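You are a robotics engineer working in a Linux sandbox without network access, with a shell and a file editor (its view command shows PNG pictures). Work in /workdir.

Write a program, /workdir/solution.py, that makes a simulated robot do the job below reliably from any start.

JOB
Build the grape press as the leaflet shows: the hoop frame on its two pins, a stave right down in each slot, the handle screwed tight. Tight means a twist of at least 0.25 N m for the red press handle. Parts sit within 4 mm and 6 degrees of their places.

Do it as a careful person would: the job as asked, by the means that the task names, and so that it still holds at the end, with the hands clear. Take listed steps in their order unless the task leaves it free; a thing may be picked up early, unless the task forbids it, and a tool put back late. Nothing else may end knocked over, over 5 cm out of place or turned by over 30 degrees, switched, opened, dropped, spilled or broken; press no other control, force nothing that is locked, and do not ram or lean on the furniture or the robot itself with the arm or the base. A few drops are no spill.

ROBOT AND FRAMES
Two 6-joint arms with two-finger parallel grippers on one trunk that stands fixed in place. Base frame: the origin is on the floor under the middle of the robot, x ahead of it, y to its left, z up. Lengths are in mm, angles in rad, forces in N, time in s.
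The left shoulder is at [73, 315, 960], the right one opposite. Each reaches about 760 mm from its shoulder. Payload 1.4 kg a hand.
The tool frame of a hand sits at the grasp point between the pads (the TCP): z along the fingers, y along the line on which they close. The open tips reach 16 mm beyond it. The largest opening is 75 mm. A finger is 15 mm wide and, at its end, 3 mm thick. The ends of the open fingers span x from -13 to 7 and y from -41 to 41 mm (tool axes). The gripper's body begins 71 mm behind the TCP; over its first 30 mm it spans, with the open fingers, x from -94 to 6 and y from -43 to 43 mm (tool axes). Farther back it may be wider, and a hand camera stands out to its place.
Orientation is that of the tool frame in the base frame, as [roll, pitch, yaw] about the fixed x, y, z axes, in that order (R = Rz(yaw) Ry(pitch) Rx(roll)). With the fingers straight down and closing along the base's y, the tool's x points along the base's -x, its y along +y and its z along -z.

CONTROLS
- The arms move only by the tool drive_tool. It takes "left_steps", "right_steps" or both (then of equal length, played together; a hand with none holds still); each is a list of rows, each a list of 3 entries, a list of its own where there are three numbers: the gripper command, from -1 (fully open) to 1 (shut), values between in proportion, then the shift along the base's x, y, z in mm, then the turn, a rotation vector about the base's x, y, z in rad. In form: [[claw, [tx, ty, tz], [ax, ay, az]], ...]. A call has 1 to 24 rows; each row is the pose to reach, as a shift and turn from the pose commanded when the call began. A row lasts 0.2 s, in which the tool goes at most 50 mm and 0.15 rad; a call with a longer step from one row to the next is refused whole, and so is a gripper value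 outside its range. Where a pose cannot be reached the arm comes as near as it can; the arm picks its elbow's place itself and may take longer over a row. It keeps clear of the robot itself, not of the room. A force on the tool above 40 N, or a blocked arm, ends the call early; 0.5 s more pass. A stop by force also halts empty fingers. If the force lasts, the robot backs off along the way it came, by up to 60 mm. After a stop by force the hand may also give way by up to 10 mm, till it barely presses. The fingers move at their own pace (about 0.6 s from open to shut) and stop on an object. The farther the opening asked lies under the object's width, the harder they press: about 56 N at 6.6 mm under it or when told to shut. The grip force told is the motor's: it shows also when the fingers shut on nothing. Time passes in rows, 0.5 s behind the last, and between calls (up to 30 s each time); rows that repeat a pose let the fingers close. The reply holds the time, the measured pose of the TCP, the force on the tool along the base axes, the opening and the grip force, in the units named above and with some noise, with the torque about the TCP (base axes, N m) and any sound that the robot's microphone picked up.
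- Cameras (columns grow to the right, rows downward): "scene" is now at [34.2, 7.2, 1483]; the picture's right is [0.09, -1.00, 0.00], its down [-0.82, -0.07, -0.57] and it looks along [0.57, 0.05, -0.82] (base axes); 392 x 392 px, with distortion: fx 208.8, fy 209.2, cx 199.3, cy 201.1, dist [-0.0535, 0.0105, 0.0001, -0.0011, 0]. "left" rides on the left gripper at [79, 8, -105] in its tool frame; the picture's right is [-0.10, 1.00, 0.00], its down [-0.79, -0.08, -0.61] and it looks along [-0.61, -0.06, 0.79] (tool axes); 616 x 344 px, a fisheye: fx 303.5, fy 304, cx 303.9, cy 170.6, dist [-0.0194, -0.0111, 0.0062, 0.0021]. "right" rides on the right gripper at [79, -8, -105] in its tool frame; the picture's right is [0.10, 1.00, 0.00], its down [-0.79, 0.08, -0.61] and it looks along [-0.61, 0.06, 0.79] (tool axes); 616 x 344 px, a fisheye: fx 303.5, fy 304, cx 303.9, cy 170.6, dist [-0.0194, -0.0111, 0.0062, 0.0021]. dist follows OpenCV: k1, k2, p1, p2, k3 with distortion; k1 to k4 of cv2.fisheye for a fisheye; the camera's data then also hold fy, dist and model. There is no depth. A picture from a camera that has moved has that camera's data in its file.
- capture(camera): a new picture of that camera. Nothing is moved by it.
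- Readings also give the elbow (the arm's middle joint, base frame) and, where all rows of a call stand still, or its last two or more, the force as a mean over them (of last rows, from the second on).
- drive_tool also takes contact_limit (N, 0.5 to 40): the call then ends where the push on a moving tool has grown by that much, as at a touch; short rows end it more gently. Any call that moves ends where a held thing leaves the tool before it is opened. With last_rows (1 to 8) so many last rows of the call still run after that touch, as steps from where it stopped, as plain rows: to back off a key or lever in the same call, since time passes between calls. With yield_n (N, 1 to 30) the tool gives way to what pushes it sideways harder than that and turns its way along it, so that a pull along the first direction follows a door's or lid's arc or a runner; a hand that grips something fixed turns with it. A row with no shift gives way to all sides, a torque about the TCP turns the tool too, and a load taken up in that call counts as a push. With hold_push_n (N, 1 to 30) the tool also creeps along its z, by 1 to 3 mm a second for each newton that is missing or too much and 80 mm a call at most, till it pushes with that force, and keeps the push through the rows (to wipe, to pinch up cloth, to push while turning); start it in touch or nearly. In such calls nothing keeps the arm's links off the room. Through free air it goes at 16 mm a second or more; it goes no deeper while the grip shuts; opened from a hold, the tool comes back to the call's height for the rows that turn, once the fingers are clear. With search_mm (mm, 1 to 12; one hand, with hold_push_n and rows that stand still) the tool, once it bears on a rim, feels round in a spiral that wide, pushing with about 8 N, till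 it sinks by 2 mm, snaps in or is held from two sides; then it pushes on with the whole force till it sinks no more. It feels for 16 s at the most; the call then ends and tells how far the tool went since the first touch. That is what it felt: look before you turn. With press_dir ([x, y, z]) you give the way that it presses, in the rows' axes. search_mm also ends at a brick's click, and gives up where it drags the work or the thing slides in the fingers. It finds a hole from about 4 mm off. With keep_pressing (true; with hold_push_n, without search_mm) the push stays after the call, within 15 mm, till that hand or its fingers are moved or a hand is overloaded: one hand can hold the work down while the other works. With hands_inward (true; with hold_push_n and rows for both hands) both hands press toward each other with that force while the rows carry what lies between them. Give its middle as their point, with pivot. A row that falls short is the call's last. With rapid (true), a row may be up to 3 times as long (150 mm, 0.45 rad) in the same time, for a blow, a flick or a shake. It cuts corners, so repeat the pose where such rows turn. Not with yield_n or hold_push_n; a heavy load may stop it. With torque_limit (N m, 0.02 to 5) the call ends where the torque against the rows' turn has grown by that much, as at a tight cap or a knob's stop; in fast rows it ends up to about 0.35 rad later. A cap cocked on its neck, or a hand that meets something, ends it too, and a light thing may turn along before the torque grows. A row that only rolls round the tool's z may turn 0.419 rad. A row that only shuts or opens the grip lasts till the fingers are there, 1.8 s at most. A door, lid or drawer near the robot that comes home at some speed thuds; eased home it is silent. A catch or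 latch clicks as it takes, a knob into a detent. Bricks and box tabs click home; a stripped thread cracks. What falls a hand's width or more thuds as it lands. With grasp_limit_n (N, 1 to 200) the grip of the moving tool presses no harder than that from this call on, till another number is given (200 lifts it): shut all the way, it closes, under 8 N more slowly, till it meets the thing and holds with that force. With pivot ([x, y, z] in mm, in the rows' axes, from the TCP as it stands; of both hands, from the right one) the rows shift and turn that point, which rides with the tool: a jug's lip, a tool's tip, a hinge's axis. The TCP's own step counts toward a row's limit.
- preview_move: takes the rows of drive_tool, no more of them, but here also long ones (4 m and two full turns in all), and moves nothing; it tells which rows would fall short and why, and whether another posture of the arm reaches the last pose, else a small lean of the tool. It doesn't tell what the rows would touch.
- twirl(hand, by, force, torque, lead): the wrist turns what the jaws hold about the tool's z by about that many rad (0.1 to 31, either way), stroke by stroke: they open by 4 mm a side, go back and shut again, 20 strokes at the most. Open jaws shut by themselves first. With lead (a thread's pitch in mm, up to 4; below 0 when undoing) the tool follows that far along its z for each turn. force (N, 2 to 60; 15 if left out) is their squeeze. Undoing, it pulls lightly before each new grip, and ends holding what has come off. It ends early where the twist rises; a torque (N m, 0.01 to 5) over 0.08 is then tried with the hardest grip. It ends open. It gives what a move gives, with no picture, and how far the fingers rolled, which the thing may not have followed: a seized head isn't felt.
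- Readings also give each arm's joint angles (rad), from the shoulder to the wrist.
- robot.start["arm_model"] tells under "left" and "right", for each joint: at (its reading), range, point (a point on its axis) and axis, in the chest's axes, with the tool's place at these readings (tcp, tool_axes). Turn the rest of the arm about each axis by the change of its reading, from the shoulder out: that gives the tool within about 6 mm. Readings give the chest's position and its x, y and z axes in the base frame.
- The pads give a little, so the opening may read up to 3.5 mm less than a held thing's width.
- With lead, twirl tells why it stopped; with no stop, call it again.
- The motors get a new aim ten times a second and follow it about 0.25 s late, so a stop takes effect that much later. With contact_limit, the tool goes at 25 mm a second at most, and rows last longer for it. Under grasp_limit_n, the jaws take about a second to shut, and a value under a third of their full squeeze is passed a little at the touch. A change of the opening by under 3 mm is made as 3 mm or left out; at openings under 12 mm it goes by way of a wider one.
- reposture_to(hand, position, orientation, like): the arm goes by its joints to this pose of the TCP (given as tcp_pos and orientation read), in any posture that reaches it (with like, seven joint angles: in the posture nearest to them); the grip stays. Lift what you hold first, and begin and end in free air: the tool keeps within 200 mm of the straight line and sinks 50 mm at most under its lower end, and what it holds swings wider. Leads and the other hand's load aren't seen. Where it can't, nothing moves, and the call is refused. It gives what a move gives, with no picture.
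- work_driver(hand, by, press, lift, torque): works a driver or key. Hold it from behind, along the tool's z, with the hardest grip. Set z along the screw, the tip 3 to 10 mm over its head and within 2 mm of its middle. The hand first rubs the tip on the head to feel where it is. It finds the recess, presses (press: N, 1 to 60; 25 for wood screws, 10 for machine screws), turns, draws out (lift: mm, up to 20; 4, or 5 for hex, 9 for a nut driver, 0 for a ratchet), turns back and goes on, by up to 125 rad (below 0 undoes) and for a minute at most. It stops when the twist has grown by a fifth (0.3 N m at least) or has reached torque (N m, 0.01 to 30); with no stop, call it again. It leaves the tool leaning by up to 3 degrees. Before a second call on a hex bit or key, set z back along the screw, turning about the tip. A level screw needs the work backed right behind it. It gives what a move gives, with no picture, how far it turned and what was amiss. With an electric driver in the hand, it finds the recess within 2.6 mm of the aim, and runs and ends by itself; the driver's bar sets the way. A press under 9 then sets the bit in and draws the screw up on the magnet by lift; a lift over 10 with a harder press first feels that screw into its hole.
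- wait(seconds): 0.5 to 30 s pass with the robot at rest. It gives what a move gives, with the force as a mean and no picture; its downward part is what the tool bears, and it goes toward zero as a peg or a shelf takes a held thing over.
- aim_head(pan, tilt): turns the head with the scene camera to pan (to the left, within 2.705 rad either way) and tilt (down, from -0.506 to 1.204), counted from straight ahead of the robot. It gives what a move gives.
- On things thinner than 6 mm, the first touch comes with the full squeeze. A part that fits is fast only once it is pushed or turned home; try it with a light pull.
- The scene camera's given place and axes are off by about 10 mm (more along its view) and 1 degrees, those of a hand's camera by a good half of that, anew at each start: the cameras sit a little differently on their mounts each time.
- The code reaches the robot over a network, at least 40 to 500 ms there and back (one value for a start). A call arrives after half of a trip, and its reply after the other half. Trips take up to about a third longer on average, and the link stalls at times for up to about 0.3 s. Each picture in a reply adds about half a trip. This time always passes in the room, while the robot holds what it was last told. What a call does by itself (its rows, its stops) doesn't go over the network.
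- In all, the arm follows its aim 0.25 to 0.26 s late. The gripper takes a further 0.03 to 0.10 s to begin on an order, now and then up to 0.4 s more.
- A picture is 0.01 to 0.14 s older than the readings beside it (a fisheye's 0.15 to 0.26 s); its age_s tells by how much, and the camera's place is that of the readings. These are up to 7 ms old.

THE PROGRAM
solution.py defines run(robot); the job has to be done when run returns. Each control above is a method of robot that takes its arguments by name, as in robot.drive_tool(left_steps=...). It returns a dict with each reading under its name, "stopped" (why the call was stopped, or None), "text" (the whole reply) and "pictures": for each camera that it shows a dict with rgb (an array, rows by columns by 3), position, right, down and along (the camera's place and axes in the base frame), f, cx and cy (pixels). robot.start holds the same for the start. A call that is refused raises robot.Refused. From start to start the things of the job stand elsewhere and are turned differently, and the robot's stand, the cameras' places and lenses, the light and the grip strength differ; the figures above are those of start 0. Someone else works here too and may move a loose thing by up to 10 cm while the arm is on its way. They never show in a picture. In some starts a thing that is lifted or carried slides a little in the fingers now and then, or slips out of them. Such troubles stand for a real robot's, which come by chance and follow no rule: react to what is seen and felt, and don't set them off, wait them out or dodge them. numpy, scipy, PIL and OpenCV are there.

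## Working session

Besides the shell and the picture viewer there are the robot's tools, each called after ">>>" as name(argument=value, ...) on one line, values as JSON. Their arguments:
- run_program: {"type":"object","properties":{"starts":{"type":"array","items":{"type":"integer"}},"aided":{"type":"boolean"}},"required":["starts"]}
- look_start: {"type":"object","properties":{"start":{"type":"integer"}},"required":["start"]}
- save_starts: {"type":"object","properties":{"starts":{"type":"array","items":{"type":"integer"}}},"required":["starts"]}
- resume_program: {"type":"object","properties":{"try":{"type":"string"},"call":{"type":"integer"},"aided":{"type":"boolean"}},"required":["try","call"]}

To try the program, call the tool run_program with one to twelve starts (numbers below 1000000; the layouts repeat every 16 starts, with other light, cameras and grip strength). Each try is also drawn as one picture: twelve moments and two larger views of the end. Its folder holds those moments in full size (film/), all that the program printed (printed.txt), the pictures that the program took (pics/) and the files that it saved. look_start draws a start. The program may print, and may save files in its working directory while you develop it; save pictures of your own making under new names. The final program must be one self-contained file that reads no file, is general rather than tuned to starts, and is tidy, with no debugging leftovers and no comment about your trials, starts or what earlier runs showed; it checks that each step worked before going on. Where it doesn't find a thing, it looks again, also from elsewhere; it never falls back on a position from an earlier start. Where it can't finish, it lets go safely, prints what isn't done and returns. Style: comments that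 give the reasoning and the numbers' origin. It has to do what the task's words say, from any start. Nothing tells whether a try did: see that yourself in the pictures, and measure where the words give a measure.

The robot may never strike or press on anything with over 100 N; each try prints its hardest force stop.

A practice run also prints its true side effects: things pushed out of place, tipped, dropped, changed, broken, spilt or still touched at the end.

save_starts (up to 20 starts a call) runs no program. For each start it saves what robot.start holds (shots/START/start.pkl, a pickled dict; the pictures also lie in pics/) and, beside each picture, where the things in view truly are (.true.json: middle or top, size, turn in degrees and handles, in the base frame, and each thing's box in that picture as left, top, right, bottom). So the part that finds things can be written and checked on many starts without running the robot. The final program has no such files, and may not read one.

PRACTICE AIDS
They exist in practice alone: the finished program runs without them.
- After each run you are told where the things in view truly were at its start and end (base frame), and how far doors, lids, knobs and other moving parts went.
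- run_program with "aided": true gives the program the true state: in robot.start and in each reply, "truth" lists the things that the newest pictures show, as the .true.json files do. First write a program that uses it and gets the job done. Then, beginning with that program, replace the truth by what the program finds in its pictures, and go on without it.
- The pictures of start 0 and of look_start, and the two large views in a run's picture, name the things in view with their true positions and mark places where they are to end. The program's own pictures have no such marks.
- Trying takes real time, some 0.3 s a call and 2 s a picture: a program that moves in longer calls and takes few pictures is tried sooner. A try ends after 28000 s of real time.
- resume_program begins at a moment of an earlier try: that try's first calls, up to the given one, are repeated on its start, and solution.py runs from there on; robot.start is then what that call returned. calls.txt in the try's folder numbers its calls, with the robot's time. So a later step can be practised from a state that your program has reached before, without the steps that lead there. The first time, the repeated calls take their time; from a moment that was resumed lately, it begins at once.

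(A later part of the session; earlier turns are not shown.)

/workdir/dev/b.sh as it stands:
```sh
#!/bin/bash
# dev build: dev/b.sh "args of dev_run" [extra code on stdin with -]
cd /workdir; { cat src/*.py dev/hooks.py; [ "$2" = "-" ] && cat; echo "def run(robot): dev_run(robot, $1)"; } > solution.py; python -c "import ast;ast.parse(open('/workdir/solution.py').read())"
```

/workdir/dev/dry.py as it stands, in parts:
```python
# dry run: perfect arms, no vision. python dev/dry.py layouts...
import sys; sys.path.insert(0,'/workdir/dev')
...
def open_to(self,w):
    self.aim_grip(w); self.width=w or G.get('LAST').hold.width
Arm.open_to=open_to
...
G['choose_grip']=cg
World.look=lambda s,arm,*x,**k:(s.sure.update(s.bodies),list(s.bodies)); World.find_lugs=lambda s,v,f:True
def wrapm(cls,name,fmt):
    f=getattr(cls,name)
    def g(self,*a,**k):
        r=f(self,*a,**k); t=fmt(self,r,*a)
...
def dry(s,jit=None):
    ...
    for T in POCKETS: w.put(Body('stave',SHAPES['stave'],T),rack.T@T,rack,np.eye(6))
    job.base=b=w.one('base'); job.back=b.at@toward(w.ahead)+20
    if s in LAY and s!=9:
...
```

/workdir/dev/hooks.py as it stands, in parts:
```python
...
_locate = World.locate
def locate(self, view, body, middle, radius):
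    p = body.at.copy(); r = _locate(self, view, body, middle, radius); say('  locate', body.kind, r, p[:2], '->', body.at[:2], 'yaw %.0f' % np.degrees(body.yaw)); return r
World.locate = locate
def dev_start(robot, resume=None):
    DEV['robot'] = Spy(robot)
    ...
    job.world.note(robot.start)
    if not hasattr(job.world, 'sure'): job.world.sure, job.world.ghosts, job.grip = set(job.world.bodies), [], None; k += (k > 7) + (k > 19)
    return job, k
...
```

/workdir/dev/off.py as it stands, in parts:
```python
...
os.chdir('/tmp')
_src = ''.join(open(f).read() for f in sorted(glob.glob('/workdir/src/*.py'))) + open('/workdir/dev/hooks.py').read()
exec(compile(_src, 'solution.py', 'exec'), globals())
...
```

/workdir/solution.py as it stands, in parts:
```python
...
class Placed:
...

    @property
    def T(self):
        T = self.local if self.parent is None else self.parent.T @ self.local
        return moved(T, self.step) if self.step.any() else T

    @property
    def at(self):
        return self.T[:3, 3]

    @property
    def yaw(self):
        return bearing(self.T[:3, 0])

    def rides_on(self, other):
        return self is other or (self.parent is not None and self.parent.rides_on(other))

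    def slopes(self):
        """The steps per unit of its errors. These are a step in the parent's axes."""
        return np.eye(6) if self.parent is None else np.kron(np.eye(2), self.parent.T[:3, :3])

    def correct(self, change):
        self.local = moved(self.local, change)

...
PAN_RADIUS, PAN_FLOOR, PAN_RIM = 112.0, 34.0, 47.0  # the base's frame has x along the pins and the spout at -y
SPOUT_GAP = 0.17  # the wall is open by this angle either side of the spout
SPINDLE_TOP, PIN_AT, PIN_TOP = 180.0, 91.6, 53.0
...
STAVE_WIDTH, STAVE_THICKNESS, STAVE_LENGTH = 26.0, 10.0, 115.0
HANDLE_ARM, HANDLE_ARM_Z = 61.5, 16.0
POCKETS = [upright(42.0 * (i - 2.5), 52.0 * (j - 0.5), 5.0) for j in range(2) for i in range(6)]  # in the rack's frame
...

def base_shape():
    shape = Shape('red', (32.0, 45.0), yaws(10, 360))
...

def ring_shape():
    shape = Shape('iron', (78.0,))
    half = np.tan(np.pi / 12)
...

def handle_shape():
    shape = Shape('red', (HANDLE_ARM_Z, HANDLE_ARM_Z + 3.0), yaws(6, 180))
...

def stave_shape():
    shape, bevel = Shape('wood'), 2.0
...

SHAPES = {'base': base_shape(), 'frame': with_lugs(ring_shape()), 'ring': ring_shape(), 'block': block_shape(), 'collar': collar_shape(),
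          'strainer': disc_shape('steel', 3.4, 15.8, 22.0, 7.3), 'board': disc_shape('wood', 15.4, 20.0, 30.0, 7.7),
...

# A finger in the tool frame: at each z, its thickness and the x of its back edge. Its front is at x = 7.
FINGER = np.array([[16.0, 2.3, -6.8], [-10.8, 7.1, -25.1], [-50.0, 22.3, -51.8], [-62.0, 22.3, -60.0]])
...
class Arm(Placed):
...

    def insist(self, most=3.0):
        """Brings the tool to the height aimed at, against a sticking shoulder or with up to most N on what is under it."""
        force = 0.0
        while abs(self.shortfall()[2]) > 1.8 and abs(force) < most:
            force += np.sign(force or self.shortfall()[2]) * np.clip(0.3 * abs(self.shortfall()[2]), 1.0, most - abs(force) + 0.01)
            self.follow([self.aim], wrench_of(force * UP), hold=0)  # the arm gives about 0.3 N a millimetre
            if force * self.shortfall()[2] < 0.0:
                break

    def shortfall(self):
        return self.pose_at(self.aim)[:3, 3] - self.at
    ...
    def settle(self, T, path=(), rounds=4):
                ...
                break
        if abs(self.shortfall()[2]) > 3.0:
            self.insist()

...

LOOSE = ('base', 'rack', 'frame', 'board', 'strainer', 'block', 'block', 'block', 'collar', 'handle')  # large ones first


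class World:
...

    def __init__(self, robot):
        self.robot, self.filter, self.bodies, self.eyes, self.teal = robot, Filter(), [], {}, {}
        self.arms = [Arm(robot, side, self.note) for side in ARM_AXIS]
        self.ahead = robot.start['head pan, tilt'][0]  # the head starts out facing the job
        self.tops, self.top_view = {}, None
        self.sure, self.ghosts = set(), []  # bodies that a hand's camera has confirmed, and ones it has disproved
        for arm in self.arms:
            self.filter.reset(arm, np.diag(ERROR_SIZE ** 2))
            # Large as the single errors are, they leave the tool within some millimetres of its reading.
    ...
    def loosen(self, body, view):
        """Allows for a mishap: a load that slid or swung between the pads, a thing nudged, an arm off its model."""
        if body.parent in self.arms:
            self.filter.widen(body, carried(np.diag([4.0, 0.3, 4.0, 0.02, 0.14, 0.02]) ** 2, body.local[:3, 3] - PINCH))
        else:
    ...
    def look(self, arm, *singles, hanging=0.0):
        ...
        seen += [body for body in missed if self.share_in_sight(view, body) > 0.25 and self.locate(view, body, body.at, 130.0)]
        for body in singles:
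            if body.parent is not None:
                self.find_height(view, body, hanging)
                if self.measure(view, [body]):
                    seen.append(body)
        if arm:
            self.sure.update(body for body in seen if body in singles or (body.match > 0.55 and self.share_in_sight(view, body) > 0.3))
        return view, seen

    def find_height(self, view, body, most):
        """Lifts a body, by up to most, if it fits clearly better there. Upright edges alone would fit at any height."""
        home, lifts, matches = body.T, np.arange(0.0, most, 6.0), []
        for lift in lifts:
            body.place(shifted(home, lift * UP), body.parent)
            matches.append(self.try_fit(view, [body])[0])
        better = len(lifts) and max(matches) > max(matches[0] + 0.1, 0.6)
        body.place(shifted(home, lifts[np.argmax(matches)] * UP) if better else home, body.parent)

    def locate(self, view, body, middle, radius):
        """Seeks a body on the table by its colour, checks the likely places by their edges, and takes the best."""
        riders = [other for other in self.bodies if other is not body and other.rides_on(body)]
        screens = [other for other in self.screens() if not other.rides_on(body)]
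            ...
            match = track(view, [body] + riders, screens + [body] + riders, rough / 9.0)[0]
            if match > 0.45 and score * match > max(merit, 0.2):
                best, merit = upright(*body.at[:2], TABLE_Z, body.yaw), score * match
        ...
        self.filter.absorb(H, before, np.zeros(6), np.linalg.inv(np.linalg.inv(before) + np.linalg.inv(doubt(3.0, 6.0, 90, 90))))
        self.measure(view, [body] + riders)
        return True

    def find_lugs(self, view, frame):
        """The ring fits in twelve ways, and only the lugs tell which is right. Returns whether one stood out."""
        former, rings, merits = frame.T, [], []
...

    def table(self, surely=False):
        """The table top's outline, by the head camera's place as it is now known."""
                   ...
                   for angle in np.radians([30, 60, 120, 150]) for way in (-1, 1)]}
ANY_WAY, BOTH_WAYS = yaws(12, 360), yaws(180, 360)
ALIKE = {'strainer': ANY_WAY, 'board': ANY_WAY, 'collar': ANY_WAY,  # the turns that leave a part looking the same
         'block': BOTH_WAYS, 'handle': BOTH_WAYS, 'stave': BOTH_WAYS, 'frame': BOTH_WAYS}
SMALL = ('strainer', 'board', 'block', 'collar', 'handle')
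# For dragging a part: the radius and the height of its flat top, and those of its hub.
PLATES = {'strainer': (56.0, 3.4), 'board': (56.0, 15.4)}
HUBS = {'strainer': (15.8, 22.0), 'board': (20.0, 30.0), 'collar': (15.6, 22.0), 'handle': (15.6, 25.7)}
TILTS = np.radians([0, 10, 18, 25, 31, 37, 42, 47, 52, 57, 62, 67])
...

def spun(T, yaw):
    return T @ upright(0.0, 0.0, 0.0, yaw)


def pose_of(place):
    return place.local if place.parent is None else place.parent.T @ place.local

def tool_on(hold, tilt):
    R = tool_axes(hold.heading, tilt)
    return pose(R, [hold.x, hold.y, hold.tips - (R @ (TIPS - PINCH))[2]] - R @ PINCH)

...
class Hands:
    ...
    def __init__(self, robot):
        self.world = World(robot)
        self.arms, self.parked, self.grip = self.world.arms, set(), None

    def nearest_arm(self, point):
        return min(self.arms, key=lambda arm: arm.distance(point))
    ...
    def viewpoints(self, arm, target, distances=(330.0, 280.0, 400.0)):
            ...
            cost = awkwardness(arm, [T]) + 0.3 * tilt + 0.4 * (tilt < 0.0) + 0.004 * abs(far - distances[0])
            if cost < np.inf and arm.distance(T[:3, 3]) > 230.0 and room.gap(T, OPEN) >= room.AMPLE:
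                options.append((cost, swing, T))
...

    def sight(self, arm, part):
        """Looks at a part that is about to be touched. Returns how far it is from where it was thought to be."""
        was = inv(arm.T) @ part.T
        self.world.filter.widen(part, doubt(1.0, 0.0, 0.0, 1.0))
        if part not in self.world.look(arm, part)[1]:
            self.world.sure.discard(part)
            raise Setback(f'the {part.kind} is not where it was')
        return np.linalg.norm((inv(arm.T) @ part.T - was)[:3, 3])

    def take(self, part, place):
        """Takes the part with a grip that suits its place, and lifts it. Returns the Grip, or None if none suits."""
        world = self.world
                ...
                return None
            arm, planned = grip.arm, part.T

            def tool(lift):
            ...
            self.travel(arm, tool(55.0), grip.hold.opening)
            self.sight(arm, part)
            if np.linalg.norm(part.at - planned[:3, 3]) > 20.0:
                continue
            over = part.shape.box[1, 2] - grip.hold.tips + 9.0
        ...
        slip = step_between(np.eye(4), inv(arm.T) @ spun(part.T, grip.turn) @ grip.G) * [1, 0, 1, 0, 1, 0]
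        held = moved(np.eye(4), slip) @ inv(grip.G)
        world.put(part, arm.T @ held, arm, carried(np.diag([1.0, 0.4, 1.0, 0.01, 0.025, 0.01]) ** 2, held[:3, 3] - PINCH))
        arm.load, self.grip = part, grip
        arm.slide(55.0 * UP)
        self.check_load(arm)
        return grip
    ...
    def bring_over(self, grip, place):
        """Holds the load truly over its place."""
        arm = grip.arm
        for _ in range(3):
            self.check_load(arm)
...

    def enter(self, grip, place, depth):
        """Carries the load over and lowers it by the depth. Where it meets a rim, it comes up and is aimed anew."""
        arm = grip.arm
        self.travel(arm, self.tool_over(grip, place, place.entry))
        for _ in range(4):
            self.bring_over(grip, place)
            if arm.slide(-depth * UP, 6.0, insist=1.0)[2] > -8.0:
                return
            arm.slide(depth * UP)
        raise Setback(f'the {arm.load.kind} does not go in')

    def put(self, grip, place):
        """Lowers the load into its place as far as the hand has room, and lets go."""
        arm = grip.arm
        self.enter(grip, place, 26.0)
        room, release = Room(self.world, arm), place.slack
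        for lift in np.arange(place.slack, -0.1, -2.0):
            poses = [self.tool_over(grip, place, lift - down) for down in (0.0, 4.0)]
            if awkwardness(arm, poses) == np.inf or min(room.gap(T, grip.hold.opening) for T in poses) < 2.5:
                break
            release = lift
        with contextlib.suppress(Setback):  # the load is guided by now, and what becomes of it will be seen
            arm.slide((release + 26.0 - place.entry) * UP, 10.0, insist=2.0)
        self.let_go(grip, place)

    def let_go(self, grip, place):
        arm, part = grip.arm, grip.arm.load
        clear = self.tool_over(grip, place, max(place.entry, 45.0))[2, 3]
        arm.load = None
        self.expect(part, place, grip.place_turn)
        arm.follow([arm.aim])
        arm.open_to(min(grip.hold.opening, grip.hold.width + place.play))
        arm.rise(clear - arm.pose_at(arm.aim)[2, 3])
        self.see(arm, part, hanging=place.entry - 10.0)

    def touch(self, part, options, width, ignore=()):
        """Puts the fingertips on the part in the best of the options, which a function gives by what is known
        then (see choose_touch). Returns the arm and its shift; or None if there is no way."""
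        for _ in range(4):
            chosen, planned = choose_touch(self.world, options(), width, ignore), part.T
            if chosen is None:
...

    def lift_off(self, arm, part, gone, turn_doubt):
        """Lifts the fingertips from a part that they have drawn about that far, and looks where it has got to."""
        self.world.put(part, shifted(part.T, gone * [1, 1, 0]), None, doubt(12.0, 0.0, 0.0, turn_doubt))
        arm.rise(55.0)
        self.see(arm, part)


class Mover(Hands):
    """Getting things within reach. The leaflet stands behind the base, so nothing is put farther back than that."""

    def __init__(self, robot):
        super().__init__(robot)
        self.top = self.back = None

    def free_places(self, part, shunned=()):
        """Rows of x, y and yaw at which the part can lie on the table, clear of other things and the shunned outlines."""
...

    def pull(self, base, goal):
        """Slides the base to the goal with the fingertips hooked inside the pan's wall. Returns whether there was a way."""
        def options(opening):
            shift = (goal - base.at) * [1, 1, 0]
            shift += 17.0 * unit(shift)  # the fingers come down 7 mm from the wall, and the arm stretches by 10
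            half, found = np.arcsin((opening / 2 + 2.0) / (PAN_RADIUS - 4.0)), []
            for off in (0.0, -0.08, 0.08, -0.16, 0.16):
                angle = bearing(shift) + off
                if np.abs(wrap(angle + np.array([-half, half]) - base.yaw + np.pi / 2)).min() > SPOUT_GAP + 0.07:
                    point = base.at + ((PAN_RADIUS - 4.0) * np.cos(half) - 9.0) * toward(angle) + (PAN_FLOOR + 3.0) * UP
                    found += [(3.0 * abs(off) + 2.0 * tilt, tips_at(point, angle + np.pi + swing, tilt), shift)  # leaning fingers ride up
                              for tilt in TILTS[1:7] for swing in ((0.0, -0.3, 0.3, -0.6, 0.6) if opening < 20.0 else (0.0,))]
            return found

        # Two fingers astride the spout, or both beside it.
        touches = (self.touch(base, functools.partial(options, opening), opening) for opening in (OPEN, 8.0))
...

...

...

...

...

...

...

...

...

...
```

```bash
cd /workdir && cp -r src /tmp/src_035 && cat > /tmp/e.py <<'EOF'
exec(open('/workdir/dev/edit.py').read())
# ---------------- shapes
block('c', "def base_shape():", "def ring_shape():", '''def with_spout(shape):
    shape.prism(rectangle(SPOUT_SIDE + 1.5, 14.0, y=-122.0), 30.0, PAN_FLOOR, edges=False)
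    shape.line([-SPOUT_SIDE - 1.5, -136.0, 30.0], [SPOUT_SIDE + 1.5, -136.0, 30.0])
    for side in (-1, 1):
        shape.prism(rectangle(1.5, 12.0, side * SPOUT_SIDE, -124.0), 30.0, PAN_RIM, edges=False)
        corners = [[side * (SPOUT_SIDE + 1.5), y, z] for y, z in ((-112, 30), (-136, 30), (-136, PAN_RIM), (-112, PAN_RIM))]
        for a, b in zip(corners, corners[1:]):
            shape.line(a, b)
    return shape


def base_shape():
    shape, low = with_spout(Shape('red', (32.0, 45.0), yaws(10, 360))), 27.0
    start, end = -np.pi / 2 + SPOUT_GAP, 1.5 * np.pi - SPOUT_GAP
    for z in (low, PAN_RIM):
        shape.circle(PAN_RADIUS, z, start=start, end=end)
    shape.cone(PAN_RADIUS, low, PAN_RADIUS, PAN_RIM, rims=(False, False), hides=False)
    shape.cone(PAN_RADIUS, low, PAN_RADIUS, PAN_FLOOR, rims=(False, False))
    angles = np.linspace(start, end, 21)
    for a, b in zip(angles, angles[1:]):
        wall = [r * toward(t)[:2] for r in (PAN_RADIUS - 4.0, PAN_RADIUS) for t in (a, b)]
        shape.prism(wall, low, PAN_RIM, edges=False)
    for pin in ((-PIN_AT, 0.0), (PIN_AT, 0.0)):
        shape.cone(4.0, PAN_FLOOR, 4.0, PIN_TOP - 6.0, pin, rims=(False, True))
        shape.cone(4.0, PIN_TOP - 6.0, 0.5, PIN_TOP, pin, rims=(False, False))
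    shape.cone(6.8, PAN_FLOOR, 6.8, SPINDLE_TOP - 7.0, rims=(True, False))
    shape.cone(6.8, SPINDLE_TOP - 7.0, 5.0, SPINDLE_TOP, rims=(False, True))
    return shape


''')
sub('c', "SPOUT_GAP = 0.17  # the wall is open by this angle either side of the spout", "SPOUT_GAP, SPOUT_SIDE = 0.17, 15.0  # the wall is open by this angle either side of the spout; its sides stand at this x")
sub('c', "def ring_shape():\n    shape = Shape('iron', (78.0,))", "def frame_shape():\n    shape = with_lugs(Shape('iron', (78.0,)))")
block('c', "def handle_shape():", "def stave_shape():", '''def with_rods(shape):
    rod, ball = 5.5, 9.0
    for side in (-1, 1):
        root, neck, end = (np.array([side * r, 0.0, HANDLE_ARM_Z]) for r in (HANDLE_HUB, HANDLE_ARM - ball, HANDLE_ARM))
        shape.rounds.append((root, neck, rod, rod))
        shape.solid([p + rod * rot_x(a)[:, 1] for p in (root, end) for a in yaws(60, 360)])
        shape.balls.append((end, ball))
        shape.solid(end + 0.65 * ball * np.array(list(itertools.product((-1, 1), repeat=3))))
    return shape


def handle_shape():
    shape = with_rods(Shape('red', (HANDLE_ARM_Z, HANDLE_ARM_Z + 3.0), yaws(6, 180)))
    shape.cone(HANDLE_HUB, 0.0, HANDLE_HUB, 25.7)
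    shape.circle(7.1, 25.7)
    return shape


''')
sub('c', "HANDLE_ARM, HANDLE_ARM_Z = 61.5, 16.0", "HANDLE_HUB, HANDLE_ARM, HANDLE_ARM_Z = 15.6, 61.5, 16.0")
block('c', "SHAPES = {'base'", "# A finger in the tool frame", '''SHAPES = {'base': base_shape(), 'frame': frame_shape(), 'block': block_shape(), 'collar': collar_shape(),
          'strainer': disc_shape('steel', 3.4, 15.8, 22.0, 7.3), 'board': disc_shape('wood', 15.4, 20.0, 30.0, 7.7),
          'handle': handle_shape(), 'stave': stave_shape(), 'rack': rack_shape(), 'full rack': full_rack_shape(),
          # Most edges of the base, the frame and the handle fit at any yaw. These features tell the right one.
          'base features': with_spout(Shape('red', turns=yaws(4, 360))), 'frame features': with_lugs(Shape('iron', turns=yaws(5, 180))),
          'handle features': with_rods(Shape('red', turns=yaws(6, 180)))}

''')
# ---------------- world
sub('e', "self.tops, self.top_view = {}, None", "self.tops, self.top_view = {'table': np.zeros((0, 2)), 'teal': np.zeros((0, 2))}, None")
sub('e', "and ones it has disproved\n", "and ones it has disproved\n        self.unturned = set()  # bodies whose features have yet to tell their yaw\n")
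sub('e', '''        if body.parent in self.arms:
            self.filter.widen(body, carried(''', '''        if body.parent in self.arms and body.kind == 'stave':  # it points at the camera, which cannot tell a swing
            self.filter.widen(body, block_diag(16.0 * np.outer(body.local[:3, 2], body.local[:3, 2]), np.zeros((3, 3))))
        elif body.parent in self.arms:
            self.filter.widen(body, carried(''')
block('e', "        for body in singles:\n            if body.parent is not None:", "    def locate(self, view, body, middle, radius):", '''        for body in singles:
            if body.parent is not None:
                self.find_height(view, body, hanging)
                if (self.orient(view, body) if body in self.unturned else self.measure(view, [body])) and body.seen >= 35:
                    seen.append(body)
            elif body in self.unturned and body in seen and not self.orient(view, body):
                seen.remove(body)
        if arm:
            self.sure.update(body for body in seen if body in singles or (body.match > 0.55 and self.share_in_sight(view, body) > 0.3))
        return view, seen

    def find_height(self, view, body, most):
        """Lifts a body, by up to most, if it fits clearly better there. Upright edges alone would fit at any height."""
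        home, lifts, matches = body.T, np.arange(0.0, most, 6.0), []
        for lift in lifts:
            body.place(shifted(home, lift * UP), body.parent)
            matches.append(self.try_fit(view, [body])[0] * (lift == 0.0 or body.seen >= 50))
        better = len(lifts) and max(matches) > max(matches[0] + 0.1, 0.7)
        body.place(shifted(home, lifts[np.argmax(matches)] * UP) if better else home, body.parent)

''')
sub('e', "            if match > 0.45 and score * match > max(merit, 0.2):", "            if match > (0.6 if view.fisheye and body.kind in SMALL else 0.45) and score * match > max(merit, 0.2):")
sub('e', "        self.measure(view, [body] + riders)\n        return True\n", "        self.measure(view, [body] + riders)\n        if body.kind in ('base', 'frame'):\n            self.unturned.add(body)\n        return True\n")
block('e', "    def find_lugs(self, view, frame):", "    def table(self, surely=False):", '''    def orient(self, view, body):
        """Tries a body's features at every yaw. If one stands out, the body is turned to it. Returns whether it was."""
        shape, former, yaws_found, merits = SHAPES[body.kind + ' features'], body.T, [], []
        slight = doubt(0.7, 0.3, 0.1, 0.4 * np.degrees(shape.turns[1]))
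        for turn in shape.turns:
            body.place(spun(former, turn), body.parent)
            features = Body('features', shape, body.T)
            contrast = search(view, [features], self.screens(), slight, tries=60)
            if contrast > 0.1:
                fit(view, [features], self.screens(), slight, 2.0)
            yaws_found.append(features.yaw)
            merits.append(contrast * features.match * ramp(features.seen, 0.0, 25.0))
        best = np.argmax(merits)
        others = np.abs(wrap(shape.turns - shape.turns[best], shape.turns[-1] + shape.turns[1])) > 0.3
        if merits[best] < 0.15 + 1.5 * np.max(merits * others):  # in plain sight they give about 0.5, at a wrong yaw under 0.1
            body.place(former, body.parent)
            return False
        body.place(spun(former, yaws_found[best] - bearing(former[:3, 0])), body.parent)
        self.filter.reset(body, doubt(4.0, 0.2, 0.05, 3.0) if body.parent is None else doubt(0.5, 2.5, 0.7, 3.0))
        self.unturned.discard(body)
        return self.measure(view, self.group(body))

    def survey_view(self):
        """A picture from the head's camera. It adds to two outlines: of all that may be the table top, and of what surely is."""
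        view = self.top_view = self.capture()
        for stuff, known in self.tops.items():
            plain = cv2.morphologyEx((view.stuff[stuff] > 0.6).astype(np.uint8), cv2.MORPH_OPEN, np.ones((3, 3)))
            _, labels, sizes, _ = cv2.connectedComponentsWithStats(cv2.dilate(plain, np.ones((2, 2))))
            self.tops[stuff] = hull(np.r_[known, np.argwhere((labels == 1 + np.argmax(sizes[1:, cv2.CC_STAT_AREA])) & (plain > 0))[:, ::-1]])
        return view

''')
sub('e', "'collar', 'handle')  # large ones first\n", "'collar', 'handle')  # large ones first\nSMALL = ('strainer', 'board', 'block', 'collar', 'handle')\n")
sub('f', "SMALL = ('strainer', 'board', 'block', 'collar', 'handle')\n", "")
sub('f', "def spun(T, yaw):\n    return T @ upright(0.0, 0.0, 0.0, yaw)\n\n\n", "")
sub('a', "def inv(T):", "def spun(T, yaw):\n    return T @ upright(0.0, 0.0, 0.0, yaw)\n\n\ndef inv(T):")
# ---------------- arm
block('d', "    def insist(self, most=3.0):", "    def shortfall(self):", '''    def insist(self, most=3.0):
        """Brings the tool to the height aimed at, against a sticking shoulder or with up to most N on what is under it."""
        force, give = 0.0, np.sum(slopes(lambda q: forward(self.side, q), self.aim)[2] ** 2 / STIFFNESS)  # mm a newton
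        while abs(self.shortfall()[2]) > 1.8 and abs(force) < most:
            force += np.sign(force or self.shortfall()[2]) * np.clip(abs(self.shortfall()[2]) / give, 0.6, most - abs(force) + 0.01)
            self.follow([self.aim], wrench_of(force * UP), hold=0)
            if force * self.shortfall()[2] < 0.0:
                break

''')
sub('d', "        if abs(self.shortfall()[2]) > 3.0:\n            self.insist()", "        if self.shortfall()[2] > 3.0:\n            self.insist()")
# ---------------- plan
sub('f', "def tool_on(hold, tilt):\n    R = tool_axes(hold.heading, tilt)\n", "def tool_on(hold, tilt, sideways=0.0):\n    R = rot_z(hold.heading) @ rot_x(sideways) @ tool_axes(0.0, tilt)\n")
sub('f', "ANY_WAY, BOTH_WAYS = yaws(12, 360)", '''# The base is only slid, by a side of its spout or by its wall.
WALLS = ([Hold(np.pi / 2, side * SPOUT_SIDE, -126.0, PAN_FLOOR + 3.0, 3.0, 18.0) for side in (-1, 1)]
         + [Hold(angle + way * np.pi / 2, *((PAN_RADIUS - 2.0) * toward(angle)[:2]), PAN_FLOOR + 3.0, 4.0, 20.0)
            for angle in np.radians(np.arange(-70, 251, 10)) for way in (-1, 1)])
ANY_WAY, BOTH_WAYS = yaws(12, 360)''')
sub('f', "'handle': (15.6, 25.7)}", "'handle': (HANDLE_HUB, 25.7)}")
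# ---------------- hands
sub('g', "        self.arms, self.parked, self.grip = self.world.arms, set(), None\n", "        self.arms, self.parked, self.grip = self.world.arms, set(), None\n        self.back = np.inf  # how far ahead the base stood at first: the leaflet stands behind that\n")
sub('g', "            if cost < np.inf and arm.distance(T[:3, 3]) > 230.0 and room.gap(T, OPEN) >= room.AMPLE:",
 "            if (cost < np.inf and arm.distance(T[:3, 3]) > 200.0 and T[:3, 3] @ toward(self.world.ahead) < self.back + 100.0\n                    and room.gap(T, OPEN) >= room.AMPLE):")
block('g', "    def sight(self, arm, part):", "    def take(self, part, place):", '''    def sight(self, arm, part):
        """Looks at a part that is about to be touched. Returns how far it is from where it was thought to be."""
        was = apply(inv(arm.T) @ part.T, part.shape.box)
        self.world.filter.widen(part, doubt(1.0, 0.0, 0.0, 1.0))
        if part in self.world.look(arm, part)[1]:
            return np.linalg.norm(apply(inv(arm.T) @ part.T, part.shape.box) - was, axis=1).max()
        self.world.sure.discard(part)
        self.see(arm, part)
        return np.inf

''')
sub('g', "            arm, planned = grip.arm, part.T\n", "            arm = grip.arm\n")
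sub('g', "            self.sight(arm, part)\n            if np.linalg.norm(part.at - planned[:3, 3]) > 20.0:\n                continue", "            if self.sight(arm, part) > 25.0:\n                continue")
sub('g', '''        held = moved(np.eye(4), slip) @ inv(grip.G)
''', '''        held = moved(np.eye(4), slip) @ inv(grip.G)
        # A part that is taken out of the press again must come all the way up.
        lift = 55.0 if part.parent is not place.parent or part.parent is None else max(pose_of(place)[2, 3] + place.entry - part.at[2], 20.0)
''')
sub('g', "        arm.slide(55.0 * UP)\n        self.check_load(arm)", "        arm.slide(lift * UP)\n        self.check_load(arm)")
block('g', "    def enter(self, grip, place, depth):", "    def let_go(self, grip, place):", '''    def enter(self, grip, place, depth):
        """Carries the load over and lowers it by the depth. Where it meets a rim, it comes up and is aimed anew.
        A stave may have swung between the pads unseen; each guess at that moves its foot by 4.5 mm, a slot's leeway."""
        arm, part = grip.arm, grip.arm.load
        self.travel(arm, self.tool_over(grip, place, place.entry))
        for swing in (0.0, 0.0, 0.045, -0.09, 0.135, -0.18, 0.09) if part.kind == 'stave' else (0.0,) * 4:
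            part.local = shifted(pose(rot_y(swing), np.zeros(3)) @ shifted(part.local, -PINCH), PINCH)
            self.bring_over(grip, place)
            if arm.slide(-depth * UP, 6.0, insist=1.0)[2] > -8.0:
                return
            arm.slide(depth * UP)
        raise Setback(f'the {part.kind} does not go in')

    def find_pins(self, grip, place):
        """Lowers the frame all the way. Where it stays on top of its pins, it comes up and is turned a little."""
        arm = grip.arm
        for turn in (0.0, 0.04, -0.04, 0.08, -0.08, 0.0):
            if arm.shortfall()[2] > -7.0:
                return
            arm.slide(30.0 * UP)
            self.check_load(arm)
            arm.settle(self.tool_over(grip._replace(place_turn=grip.place_turn + turn), place, 30.0))
            arm.slide(-30.0 * UP, 6.0, insist=2.0)
        raise Setback('the frame does not go on its pins')

    def put(self, grip, place):
        """Lowers the load into its place as far as the hand has room, and lets go."""
        arm = grip.arm
        self.enter(grip, place, 26.0)
        room, release = Room(self.world, arm), place.slack
        for lift in np.arange(place.slack, -0.1, -2.0):
            poses = [self.tool_over(grip, place, lift - down) for down in (0.0, 4.0)]
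            if awkwardness(arm, poses) == np.inf or min(room.gap(T, grip.hold.opening) for T in poses) < 2.5:
                break
            release = lift
        with contextlib.suppress(Setback):  # the load is guided by now, and what becomes of it will be seen
            arm.slide((release + 26.0 - place.entry) * UP, 10.0, insist=2.0)
        if arm.load.kind == 'frame' and place.parent is not None:
            self.find_pins(grip, place)
        self.let_go(grip, place)

''')
sub('g', "            self.sight(arm, part)\n            if np.linalg.norm(part.at - planned[:3, 3]) < 12.0:\n", "            if self.sight(arm, part) < 20.0:\n")
block('g', "    def lift_off(self, arm, part, gone, turn_doubt):", "    def free_places(self, part, shunned=()):", '''    def lift_off(self, arm, part, gone, turn_doubt):
        """Lifts the fingertips from a part that they have drawn about that far, and looks where it has got to."""
        self.world.put(part, shifted(part.T, gone * [1, 1, 0]), None, doubt(12.0, 0.0, 0.0, turn_doubt))
        arm.rise(55.0)
        self.see(arm, part)


class Mover(Hands):
    """Finding things, and getting them within reach."""

    def __init__(self, robot):
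        super().__init__(robot)
        self.top = None  # the outline within which things may be put

''')
block('g', "    def pull(self, base, goal):", "    def fetch(self, parts, place):", '''    def pull(self, base, goal):
        """Pinches a wall on that side of the base, and slides the base to the goal. Returns whether there was a way."""
        def options():
            shift = (goal - base.at) * [1, 1, 0]
            # Held off its line of travel, the base would swing round.
            offs = [abs(wrap(np.arctan2(hold.y, hold.x) + base.yaw - bearing(shift))) for hold in WALLS]
            return [(1.5 * off + 0.3 * tilt + 2.0 * abs(sideways), base.T @ tool_on(hold, tilt, sideways), shift)
                    for hold, off in zip(WALLS, offs) if off < 0.5 for tilt in TILTS[:7] for sideways in (0.0, -0.15, 0.15, -0.3, 0.3)]

        touched = self.touch(base, options, 19.0)
        if touched is None:
            return False
        arm, shift = touched
        way, began = unit(shift), arm.at
        arm.open_to(0.0)
        with contextlib.suppress(Setback):  # if the base sticks, what has been gained is kept
            for k in range(10):  # the base slides at about 17 N, which stretch the arm by 10 mm
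                rest = (began + shift - arm.at) @ way + 10.0
                if rest < 6.0 or not 1.0 < arm.width < 12.0:
                    break
                if k == 0:
                    arm.follow([arm.aim] * 3, wrench_of(10.0 * way), hold=0)
                # Asked for 26 N, the tool creeps by about 4 mm a row.
                arm.drive(np.zeros((int(np.clip(rest / 4.0, 3, 14)), 6)), hold_push_n=26.0, press_dir=way.tolist())
        arm.resync()
        gone = arm.at - began
        arm.open_to(19.0)
        self.world.unturned.add(base)
        self.lift_off(arm, base, gone, 8.0)
        return True

''')
block('g', "    def search(self):", "    def confirm(self, body):", '''    def search(self):
        """Goes on looking till every part has been found, and has been confirmed from near."""
        world, world.ghosts = self.world, []
        lookouts = [(arm, arm.axis + far * toward(world.ahead + swing) + TABLE_Z * UP)
                    for arm in self.arms for far in (290.0, 520.0) for swing in (0.0, -0.6, 0.6, -1.2, 1.2)]
        for _ in range(30):
            body = next((body for body in world.standing() if body not in world.sure), None)
            # The small parts are laid out together, so what is missing is likely near the others.
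            near = np.mean([other.at for other in world.bodies if other.kind in SMALL] or [np.zeros(3)], 0)
            lookouts.sort(key=lambda lookout: np.linalg.norm(lookout[1] - near) + 1e4 * (depth_in(world.table(), lookout[1]) < -80.0))
            if body is not None:
                self.confirm(body)
            elif world.missing() and lookouts:
                arm, target = lookouts.pop(0)
                for _ in itertools.islice(self.inspect(arm, target, (400.0, 330.0, 470.0)), 1):
                    world.discover(world.look(arm)[0])
                    world.discover(world.survey_view())  # the arm no longer hides from the head what it did
            else:
                break
        if world.missing():
            raise Setback(f'not to be found: {", ".join(world.missing())}')

    def seek_stave(self):
        """Looks whether a stave that has been lost stands in one of the rack's free pockets."""
        world, rack = self.world, self.world.one('rack')
        arm, stave = self.nearest_arm(rack.at), Body('stave', SHAPES['stave'], np.eye(4))
        for _ in itertools.islice(self.inspect(arm, rack.at + 70.0 * UP), 4):
            view, fits = world.look(arm)[0], []
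            for place in self.spare_places(stave, [arm]):
                self.expect(stave, place)
                fits.append((world.try_fit(view, [stave])[0] * (stave.seen >= 50), place))
            match, place = max(fits, key=lambda entry: entry[0])
            if match > 0.65:
                return self.expect(stave, place)
            world.forget(stave)
        raise Setback('a stave is not to be found')

''')
# ---------------- job
block('h', "    def __init__(self, robot):\n        super().__init__(robot)\n        self.base = None", "    def best_shift(self):", '''    @property
    def base(self):
        return self.world.one('base')

    def survey(self):
        """Finds all parts with the head's camera, and sets each arm's camera right against them."""
        world = self.world
        for arm in self.arms:
            self.park(arm)
        world.discover(world.survey_view())
        for base, arm in itertools.product(world.all('base'), self.arms):
            self.back = base.at @ toward(world.ahead) + 20.0
            for _ in self.inspect(arm, base.at + 40.0 * UP, (380.0, 450.0, 520.0)):
                view, seen = world.look(arm, base)
                if base in seen:
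                    world.discover(view)
                    break
        self.search()
        self.back = self.base.at @ toward(world.ahead) + 20.0
        self.top = np.concatenate([hull(world.table(surely=True))] + [body.footprint() for body in world.standing()])

''')
block('h', "        if self.placed(kind, place) is None:\n            self.put(self.fetch", "    def press_down(self, part, place):", '''        if self.placed(kind, place) is None:
            if len(self.world.all(kind)) < 12 and kind == 'stave':
                self.seek_stave()
            for body in [self.base] + self.loose(kind):
                if body in self.world.unturned:
                    self.see(self.nearest_arm(body.at), body)
            self.put(self.fetch(sorted(self.loose(kind), key=order), place), place)
        self.put_right(self.placed(kind, place), place)

    def put_right(self, part, place):
        """Presses, turns or puts in anew a part that doesn't sit right."""
        if part not in self.world.sure:
            self.expect(part, place, wrap(part.yaw - bearing(pose_of(place)[:3, 0])))
            self.see(self.nearest_arm(part.at), part, hanging=place.entry - 10.0)
        for tries in range(6):
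            high, tilt, turn = misfit(part, place)
            # The job allows 4 mm and 6 degrees; the rest is left for the error of the look. The wide frame leans least.
            if high < (3.0 if tries == 0 else 4.0) and tilt < (0.035 if part.kind == 'frame' else 0.07):
                if turn < 0.055 or part.kind != 'block':
                    return
                self.square(part, place)
            elif tries % 3 < 2:
                self.press_down(part, place)
            elif (grip := self.take(part, place)) is not None:
                self.put(grip, place)
        raise Setback(f'the {part.kind} does not sit right')

''')
block('h', "    def seat_frame(self):", "    def set_stave(self, slot):", '''    def seat_frame(self):
        self.world.unturned.add(self.base)  # the pins leave little room for an error in its yaw
        self.install('frame', Place(self.base, upright(0.0, 0.0, PAN_FLOOR), SPINDLE_TOP + 11.0 - PAN_FLOOR, 0.0, BOTH_WAYS, 5.5), id)

''')
sub('h', "        if arm.slide(-45.0 * UP, insist=2.0)[2] < -8.0:\n            arm.slide(45.0 * UP)\n", "        if arm.slide(-45.0 * UP, insist=2.0)[2] < -5.0:\n            arm.slide(45.0 * UP)\n            self.world.unturned.add(handle)\n")
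sub('h', "        z, heading, room = handle.local[2, 3], bearing(self.base.at - arm.axis), Room(self.world, arm, ignore=[handle, *self.arms])\n",
 "        if handle in self.world.unturned:\n            self.see(arm, handle)\n        z, heading, room = handle.local[2, 3], bearing(self.base.at - arm.axis), Room(self.world, arm, ignore=[handle, *self.arms])\n")
sub('h', "        arm.slide(45.0 * UP)\n        self.see(arm, handle)\n", "        arm.slide(45.0 * UP)\n        self.world.unturned.add(handle)\n        self.see(arm, handle)\n")
sub('h', "    def disengage(self, arm, tilt):", '''    def engaged(self, arm, z):
        """Whether the fingers are still on the circle on which they bear on a rod of the handle at the height z."""
        spot = apply(arm.T, CRANK) - self.base.at
        return abs(np.hypot(*spot[:2]) - CRANK_AT) < 10.0 and spot[2] - z - HANDLE_ARM_Z < 7.5

    def disengage(self, arm, tilt):''')
sub('h', '''        for force in (3.0, 6.0, 8.0, 10.0, 11.0, 12.0, 12.0, 12.0):
            arm.follow(''', '''        forces, before = [3.0, 6.0, 8.0, 10.0, 11.0, 12.0, 12.0, 12.0], np.nan
        while forces and self.engaged(arm, HANDLE_Z):
            force = forces.pop(0)
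            arm.follow(''')
sub('h', "        held = abs(wrap(angle - before)) < 0.08 and abs(np.linalg.norm((apply(arm.T, CRANK) - self.base.at)[:2]) - CRANK_AT) < 10.0\n", "        held = self.engaged(arm, HANDLE_Z) and abs(wrap(angle - before)) < 0.08\n")
sub('h', "if tries and self.base is not None:", "if tries and self.top is not None:")
EOF
python /tmp/e.py && grep -n "def rot_y\|def wrap" -A3 src/a_geom.py | head -12 && python - <<'EOF'
exec(open('/workdir/dev/edit.py').read())
sub('dev/dry.py', "World.look=lambda s,arm,*x,**k:(s.sure.update(s.bodies),list(s.bodies)); World.find_lugs=lambda s,v,f:True", """World.look=lambda s,arm,*x,**k:(s.sure.update(s.bodies),list(s.bodies))
def drive(self,steps,**o):
    self.aim=self.q=self.solve(shifted(self.T,np.array(o['press_dir'])*4*len(steps))); self.local=self.pose_at(self.q)
Arm.drive=drive""")
sub('dev/dry.py', "self.width=w or G.get('LAST').hold.width", "self.width=w or (4 if abs(self.width-19)<.1 else G.get('LAST').hold.width)")
sub('dev/dry.py', "job.base=b=w.one('base')", "b=w.one('base')")
sub('dev/hooks.py', "def dev_start(robot, resume=None):", '''_orient = World.orient
def orient(self, view, body):
    y, t = body.yaw, time.process_time(); M = []; global ramp
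    r = _orient(self, view, body); say('  orient', body.kind, r, '%.0f -> %.0f' % (np.degrees(y), np.degrees(body.yaw)), DEV.get('merits'), '%.1fs' % (time.process_time() - t)); return r
World.orient = orient
_drive = Arm.drive
def drive(self, steps, **o):
    _drive(self, steps, **o)
    if o: say('  HP', len(steps), self.at, 'tilt %.0f' % np.degrees(np.arccos(-self.T[2, 2])), 'w', self.width, DEV['reply'][self.side + '_force'])
Arm.drive = drive
_ca = Job.crank_angle
def crank_angle(self, arm):
    a = _ca(self, arm); s = apply(arm.T, CRANK) - self.base.at
    if DEV.get('ca') != DEV['calls']: DEV['ca'] = DEV['calls']; say('  crank %.0f lag %.0f r %.0f z %.1f' % (np.degrees(a), np.degrees(wrap(a - bearing(apply(arm.pose_at(arm.aim), CRANK) - self.base.at))), np.hypot(*s[:2]), s[2] - HANDLE_ARM_Z), DEV['reply'][arm.side + '_force'])
    return a
Job.crank_angle = crank_angle
def dev_start(robot, resume=None):''')
sub('dev/hooks.py', "    if not hasattr(job.world, 'sure')", "    if not hasattr(job.world, 'unturned'): job.world.unturned = set(); job.__dict__.pop('base', None)\n    if not hasattr(job.world, 'sure')")
s=open('dev/b.sh').read()
open('dev/b.sh','w').write(s.replace("{ cat src/*.py dev/hooks.py;", "{ cat src/*.py dev/hooks.py | sed \"s/^        if merits\\[best\\] < /        DEV['merits'] = '%.2f vs %.2f' % (merits[best], np.max(merits * others))\\n&/\";"))
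EOF
dev/b.sh "last=1"; grep -n "DEV\['merits'\]" solution.py | head -2; head -20 dev/off.py; (python dev/dry.py 0 1 2 3 4 5 6 7 > /tmp/d1 2>&1 & python dev/dry.py 8 9 10 11 12 13 14 15 > /tmp/d2 2>&1; wait); cat /tmp/d1 /tmp/d2 | sed -E 's/\| .*(!!.*!!|crank.*)/| \1/' | cut -c1-230
```

```text
36:def wrap(a, period=2 * np.pi):
37-    return (a + period / 2) % period - period / 2
38-
39-
--
49:def rot_y(a):
50-    c, s = np.cos(a), np.sin(a)
51-    return np.array([[c, 0, s], [0, 1, 0], [-s, 0, c]])
52-
1262:        DEV['merits'] = '%.2f vs %.2f' % (merits[best], np.max(merits * others))
# offline: from off import *; job,k = load('runs/018_start7/ck08.pkl')
import os, sys, glob, pickle
os.chdir('/tmp')
_src = ''.join(open(f).read() for f in sorted(glob.glob('/workdir/src/*.py'))) + open('/workdir/dev/hooks.py').read()
exec(compile(_src, 'solution.py', 'exec'), globals())
print = _print
class Fake:
    start = {}; Refused = Exception
def load(fn):
    DEV['robot'] = Spy(Fake())
    with open('/workdir/' + fn, 'rb') as f: job, k, _, _ = Unpick(f).load()
    for a in job.arms: a.hand.shape = hand_shape(round(a.width * 2) / 2)
    return job, k
import json
def pic_of(f):
    d = json.load(open(f)); d['rgb'] = cv2.imread(f[:-4] + 'png')[:, :, ::-1]; return d
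def view_at(job, f, mounts={}):
    """sets the arm to the picture's reading and returns the view"""
    w = job.world; name = f.split('_')[-1][:-5]; v = View(pic_of(f), w.teal.get(name))
    if name != 'scene':
Traceback (most recent call last):
  File "/workdir/dev/dry.py", line 71, in <module>
    for s in sys.argv[1:]: dry(int(s))
                           ~~~^^^^^^^^
  File "/workdir/dev/dry.py", line 63, in dry
    arm,a,ti=job.engage(); job.disengage(arm,ti); OUT.append('crank%s%.0f'%(arm.side[0].upper(),np.degrees(ti)))
                           ~~~~~~~~~~~~~^^^^^^^^
  File "solution.py", line 2168, in disengage
  File "solution.py", line 2372, in crank_angle
KeyError: 'reply'
Traceback (most recent call last):
  File "/workdir/dev/dry.py", line 71, in <module>
    for s in sys.argv[1:]: dry(int(s))
                           ~~~^^^^^^^^
  File "/workdir/dev/dry.py", line 63, in dry
    arm,a,ti=job.engage(); job.disengage(arm,ti); OUT.append('crank%s%.0f'%(arm.side[0].upper(),np.degrees(ti)))
                           ~~~~~~~~~~~~~^^^^^^^^
  File "solution.py", line 2168, in disengage
  File "solution.py", line 2372, in crank_angle
KeyError: 'reply'
```

```bash
cd /workdir
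python - <<'EOF'
exec(open('/workdir/dev/edit.py').read())
sub('dev/dry.py', "Arm.drive=drive", "Arm.drive=drive; Job.crank_angle=off._ca")
EOF
(python dev/dry.py 0 1 2 3 4 5 6 7 > /tmp/d1 2>&1 & python dev/dry.py 8 9 10 11 12 13 14 15 > /tmp/d2 2>&1; wait); cat /tmp/d1 /tmp/d2 | sed -E 's/\| .*(!!.*!!|crank.*)/| \1/' | cut -c1-230
```

```text
0 12s blL10/0.60>T(0.90) [base L t13 roll26 lw0.51 [-156.    0.]] [base L t10 roll30 lw0.70 [-96.   0.]] [base L t0 roll35 lw0.54 [-48. -12.]] L490 R546 | crankL40
1 13s [base L t9 roll89 lw0.49 [-120.   36.]] [base L t9 roll76 lw0.72 [-60.  24.]] L534 R660 | !!frame: no grip gets a frame to its place!!
2 9s blL10/0.93>T(0.91) [base L t9 roll-21 lw0.56 [-60. -24.]] L478 R514 | crankL40
3 12s [base L t10 roll30 lw0.65 [-96.   0.]] [base L t0 roll-77 lw0.67 [-36.  12.]] L488 R561 | crankL40
4 8s [base L t0 roll35 lw0.71 [-96. -12.]] [base L t0 roll-23 lw0.72 [-36. -12.]] L402 R516 | crankL40
5 10s coR10/0.80>T(0.90) [base R t10 roll53 lw0.53 [-120.    0.]] [base L t10 roll-46 lw0.67 [-60.   0.]] L505 R492 | crankR40
6 9s [base R t10 roll26 lw0.69 [-36.  12.]] L481 R502 | crankL40
7 6s L434 R507 | crankL40
8 10s [base L t10 roll27 lw0.66 [-96.  24.]] [base L t0 roll31 lw0.52 [-48.   0.]] L492 R554 | crankL40
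9 7s L802 R376 | crankR40
10 9s [base L t0 roll30 lw0.46 [-84.  24.]] [base L t0 roll35 lw0.60 [-36.   0.]] L481 R489 | crankL40
11 14s [base R t13 roll31 lw0.63 [-96.  48.]] [base R t10 roll26 lw0.66 [-48.  24.]] L564 R501 | crankR40
12 13s blR10/0.90>T(0.94) [base R t0 roll26 lw0.53 [-72.  24.]] L501 R461 | crankR40
13 8s [base L t9 roll-32 lw0.58 [-96. -24.]] [base L t0 roll-29 lw0.54 [-48. -12.]] L460 R499 | crankL40
14 7s L466 R510 | crankL40
15 8s [base L t0 roll-29 lw0.48 [-96. -36.]] [base L t0 roll-34 lw0.66 [-48. -12.]] L436 R515 | crankL40
```

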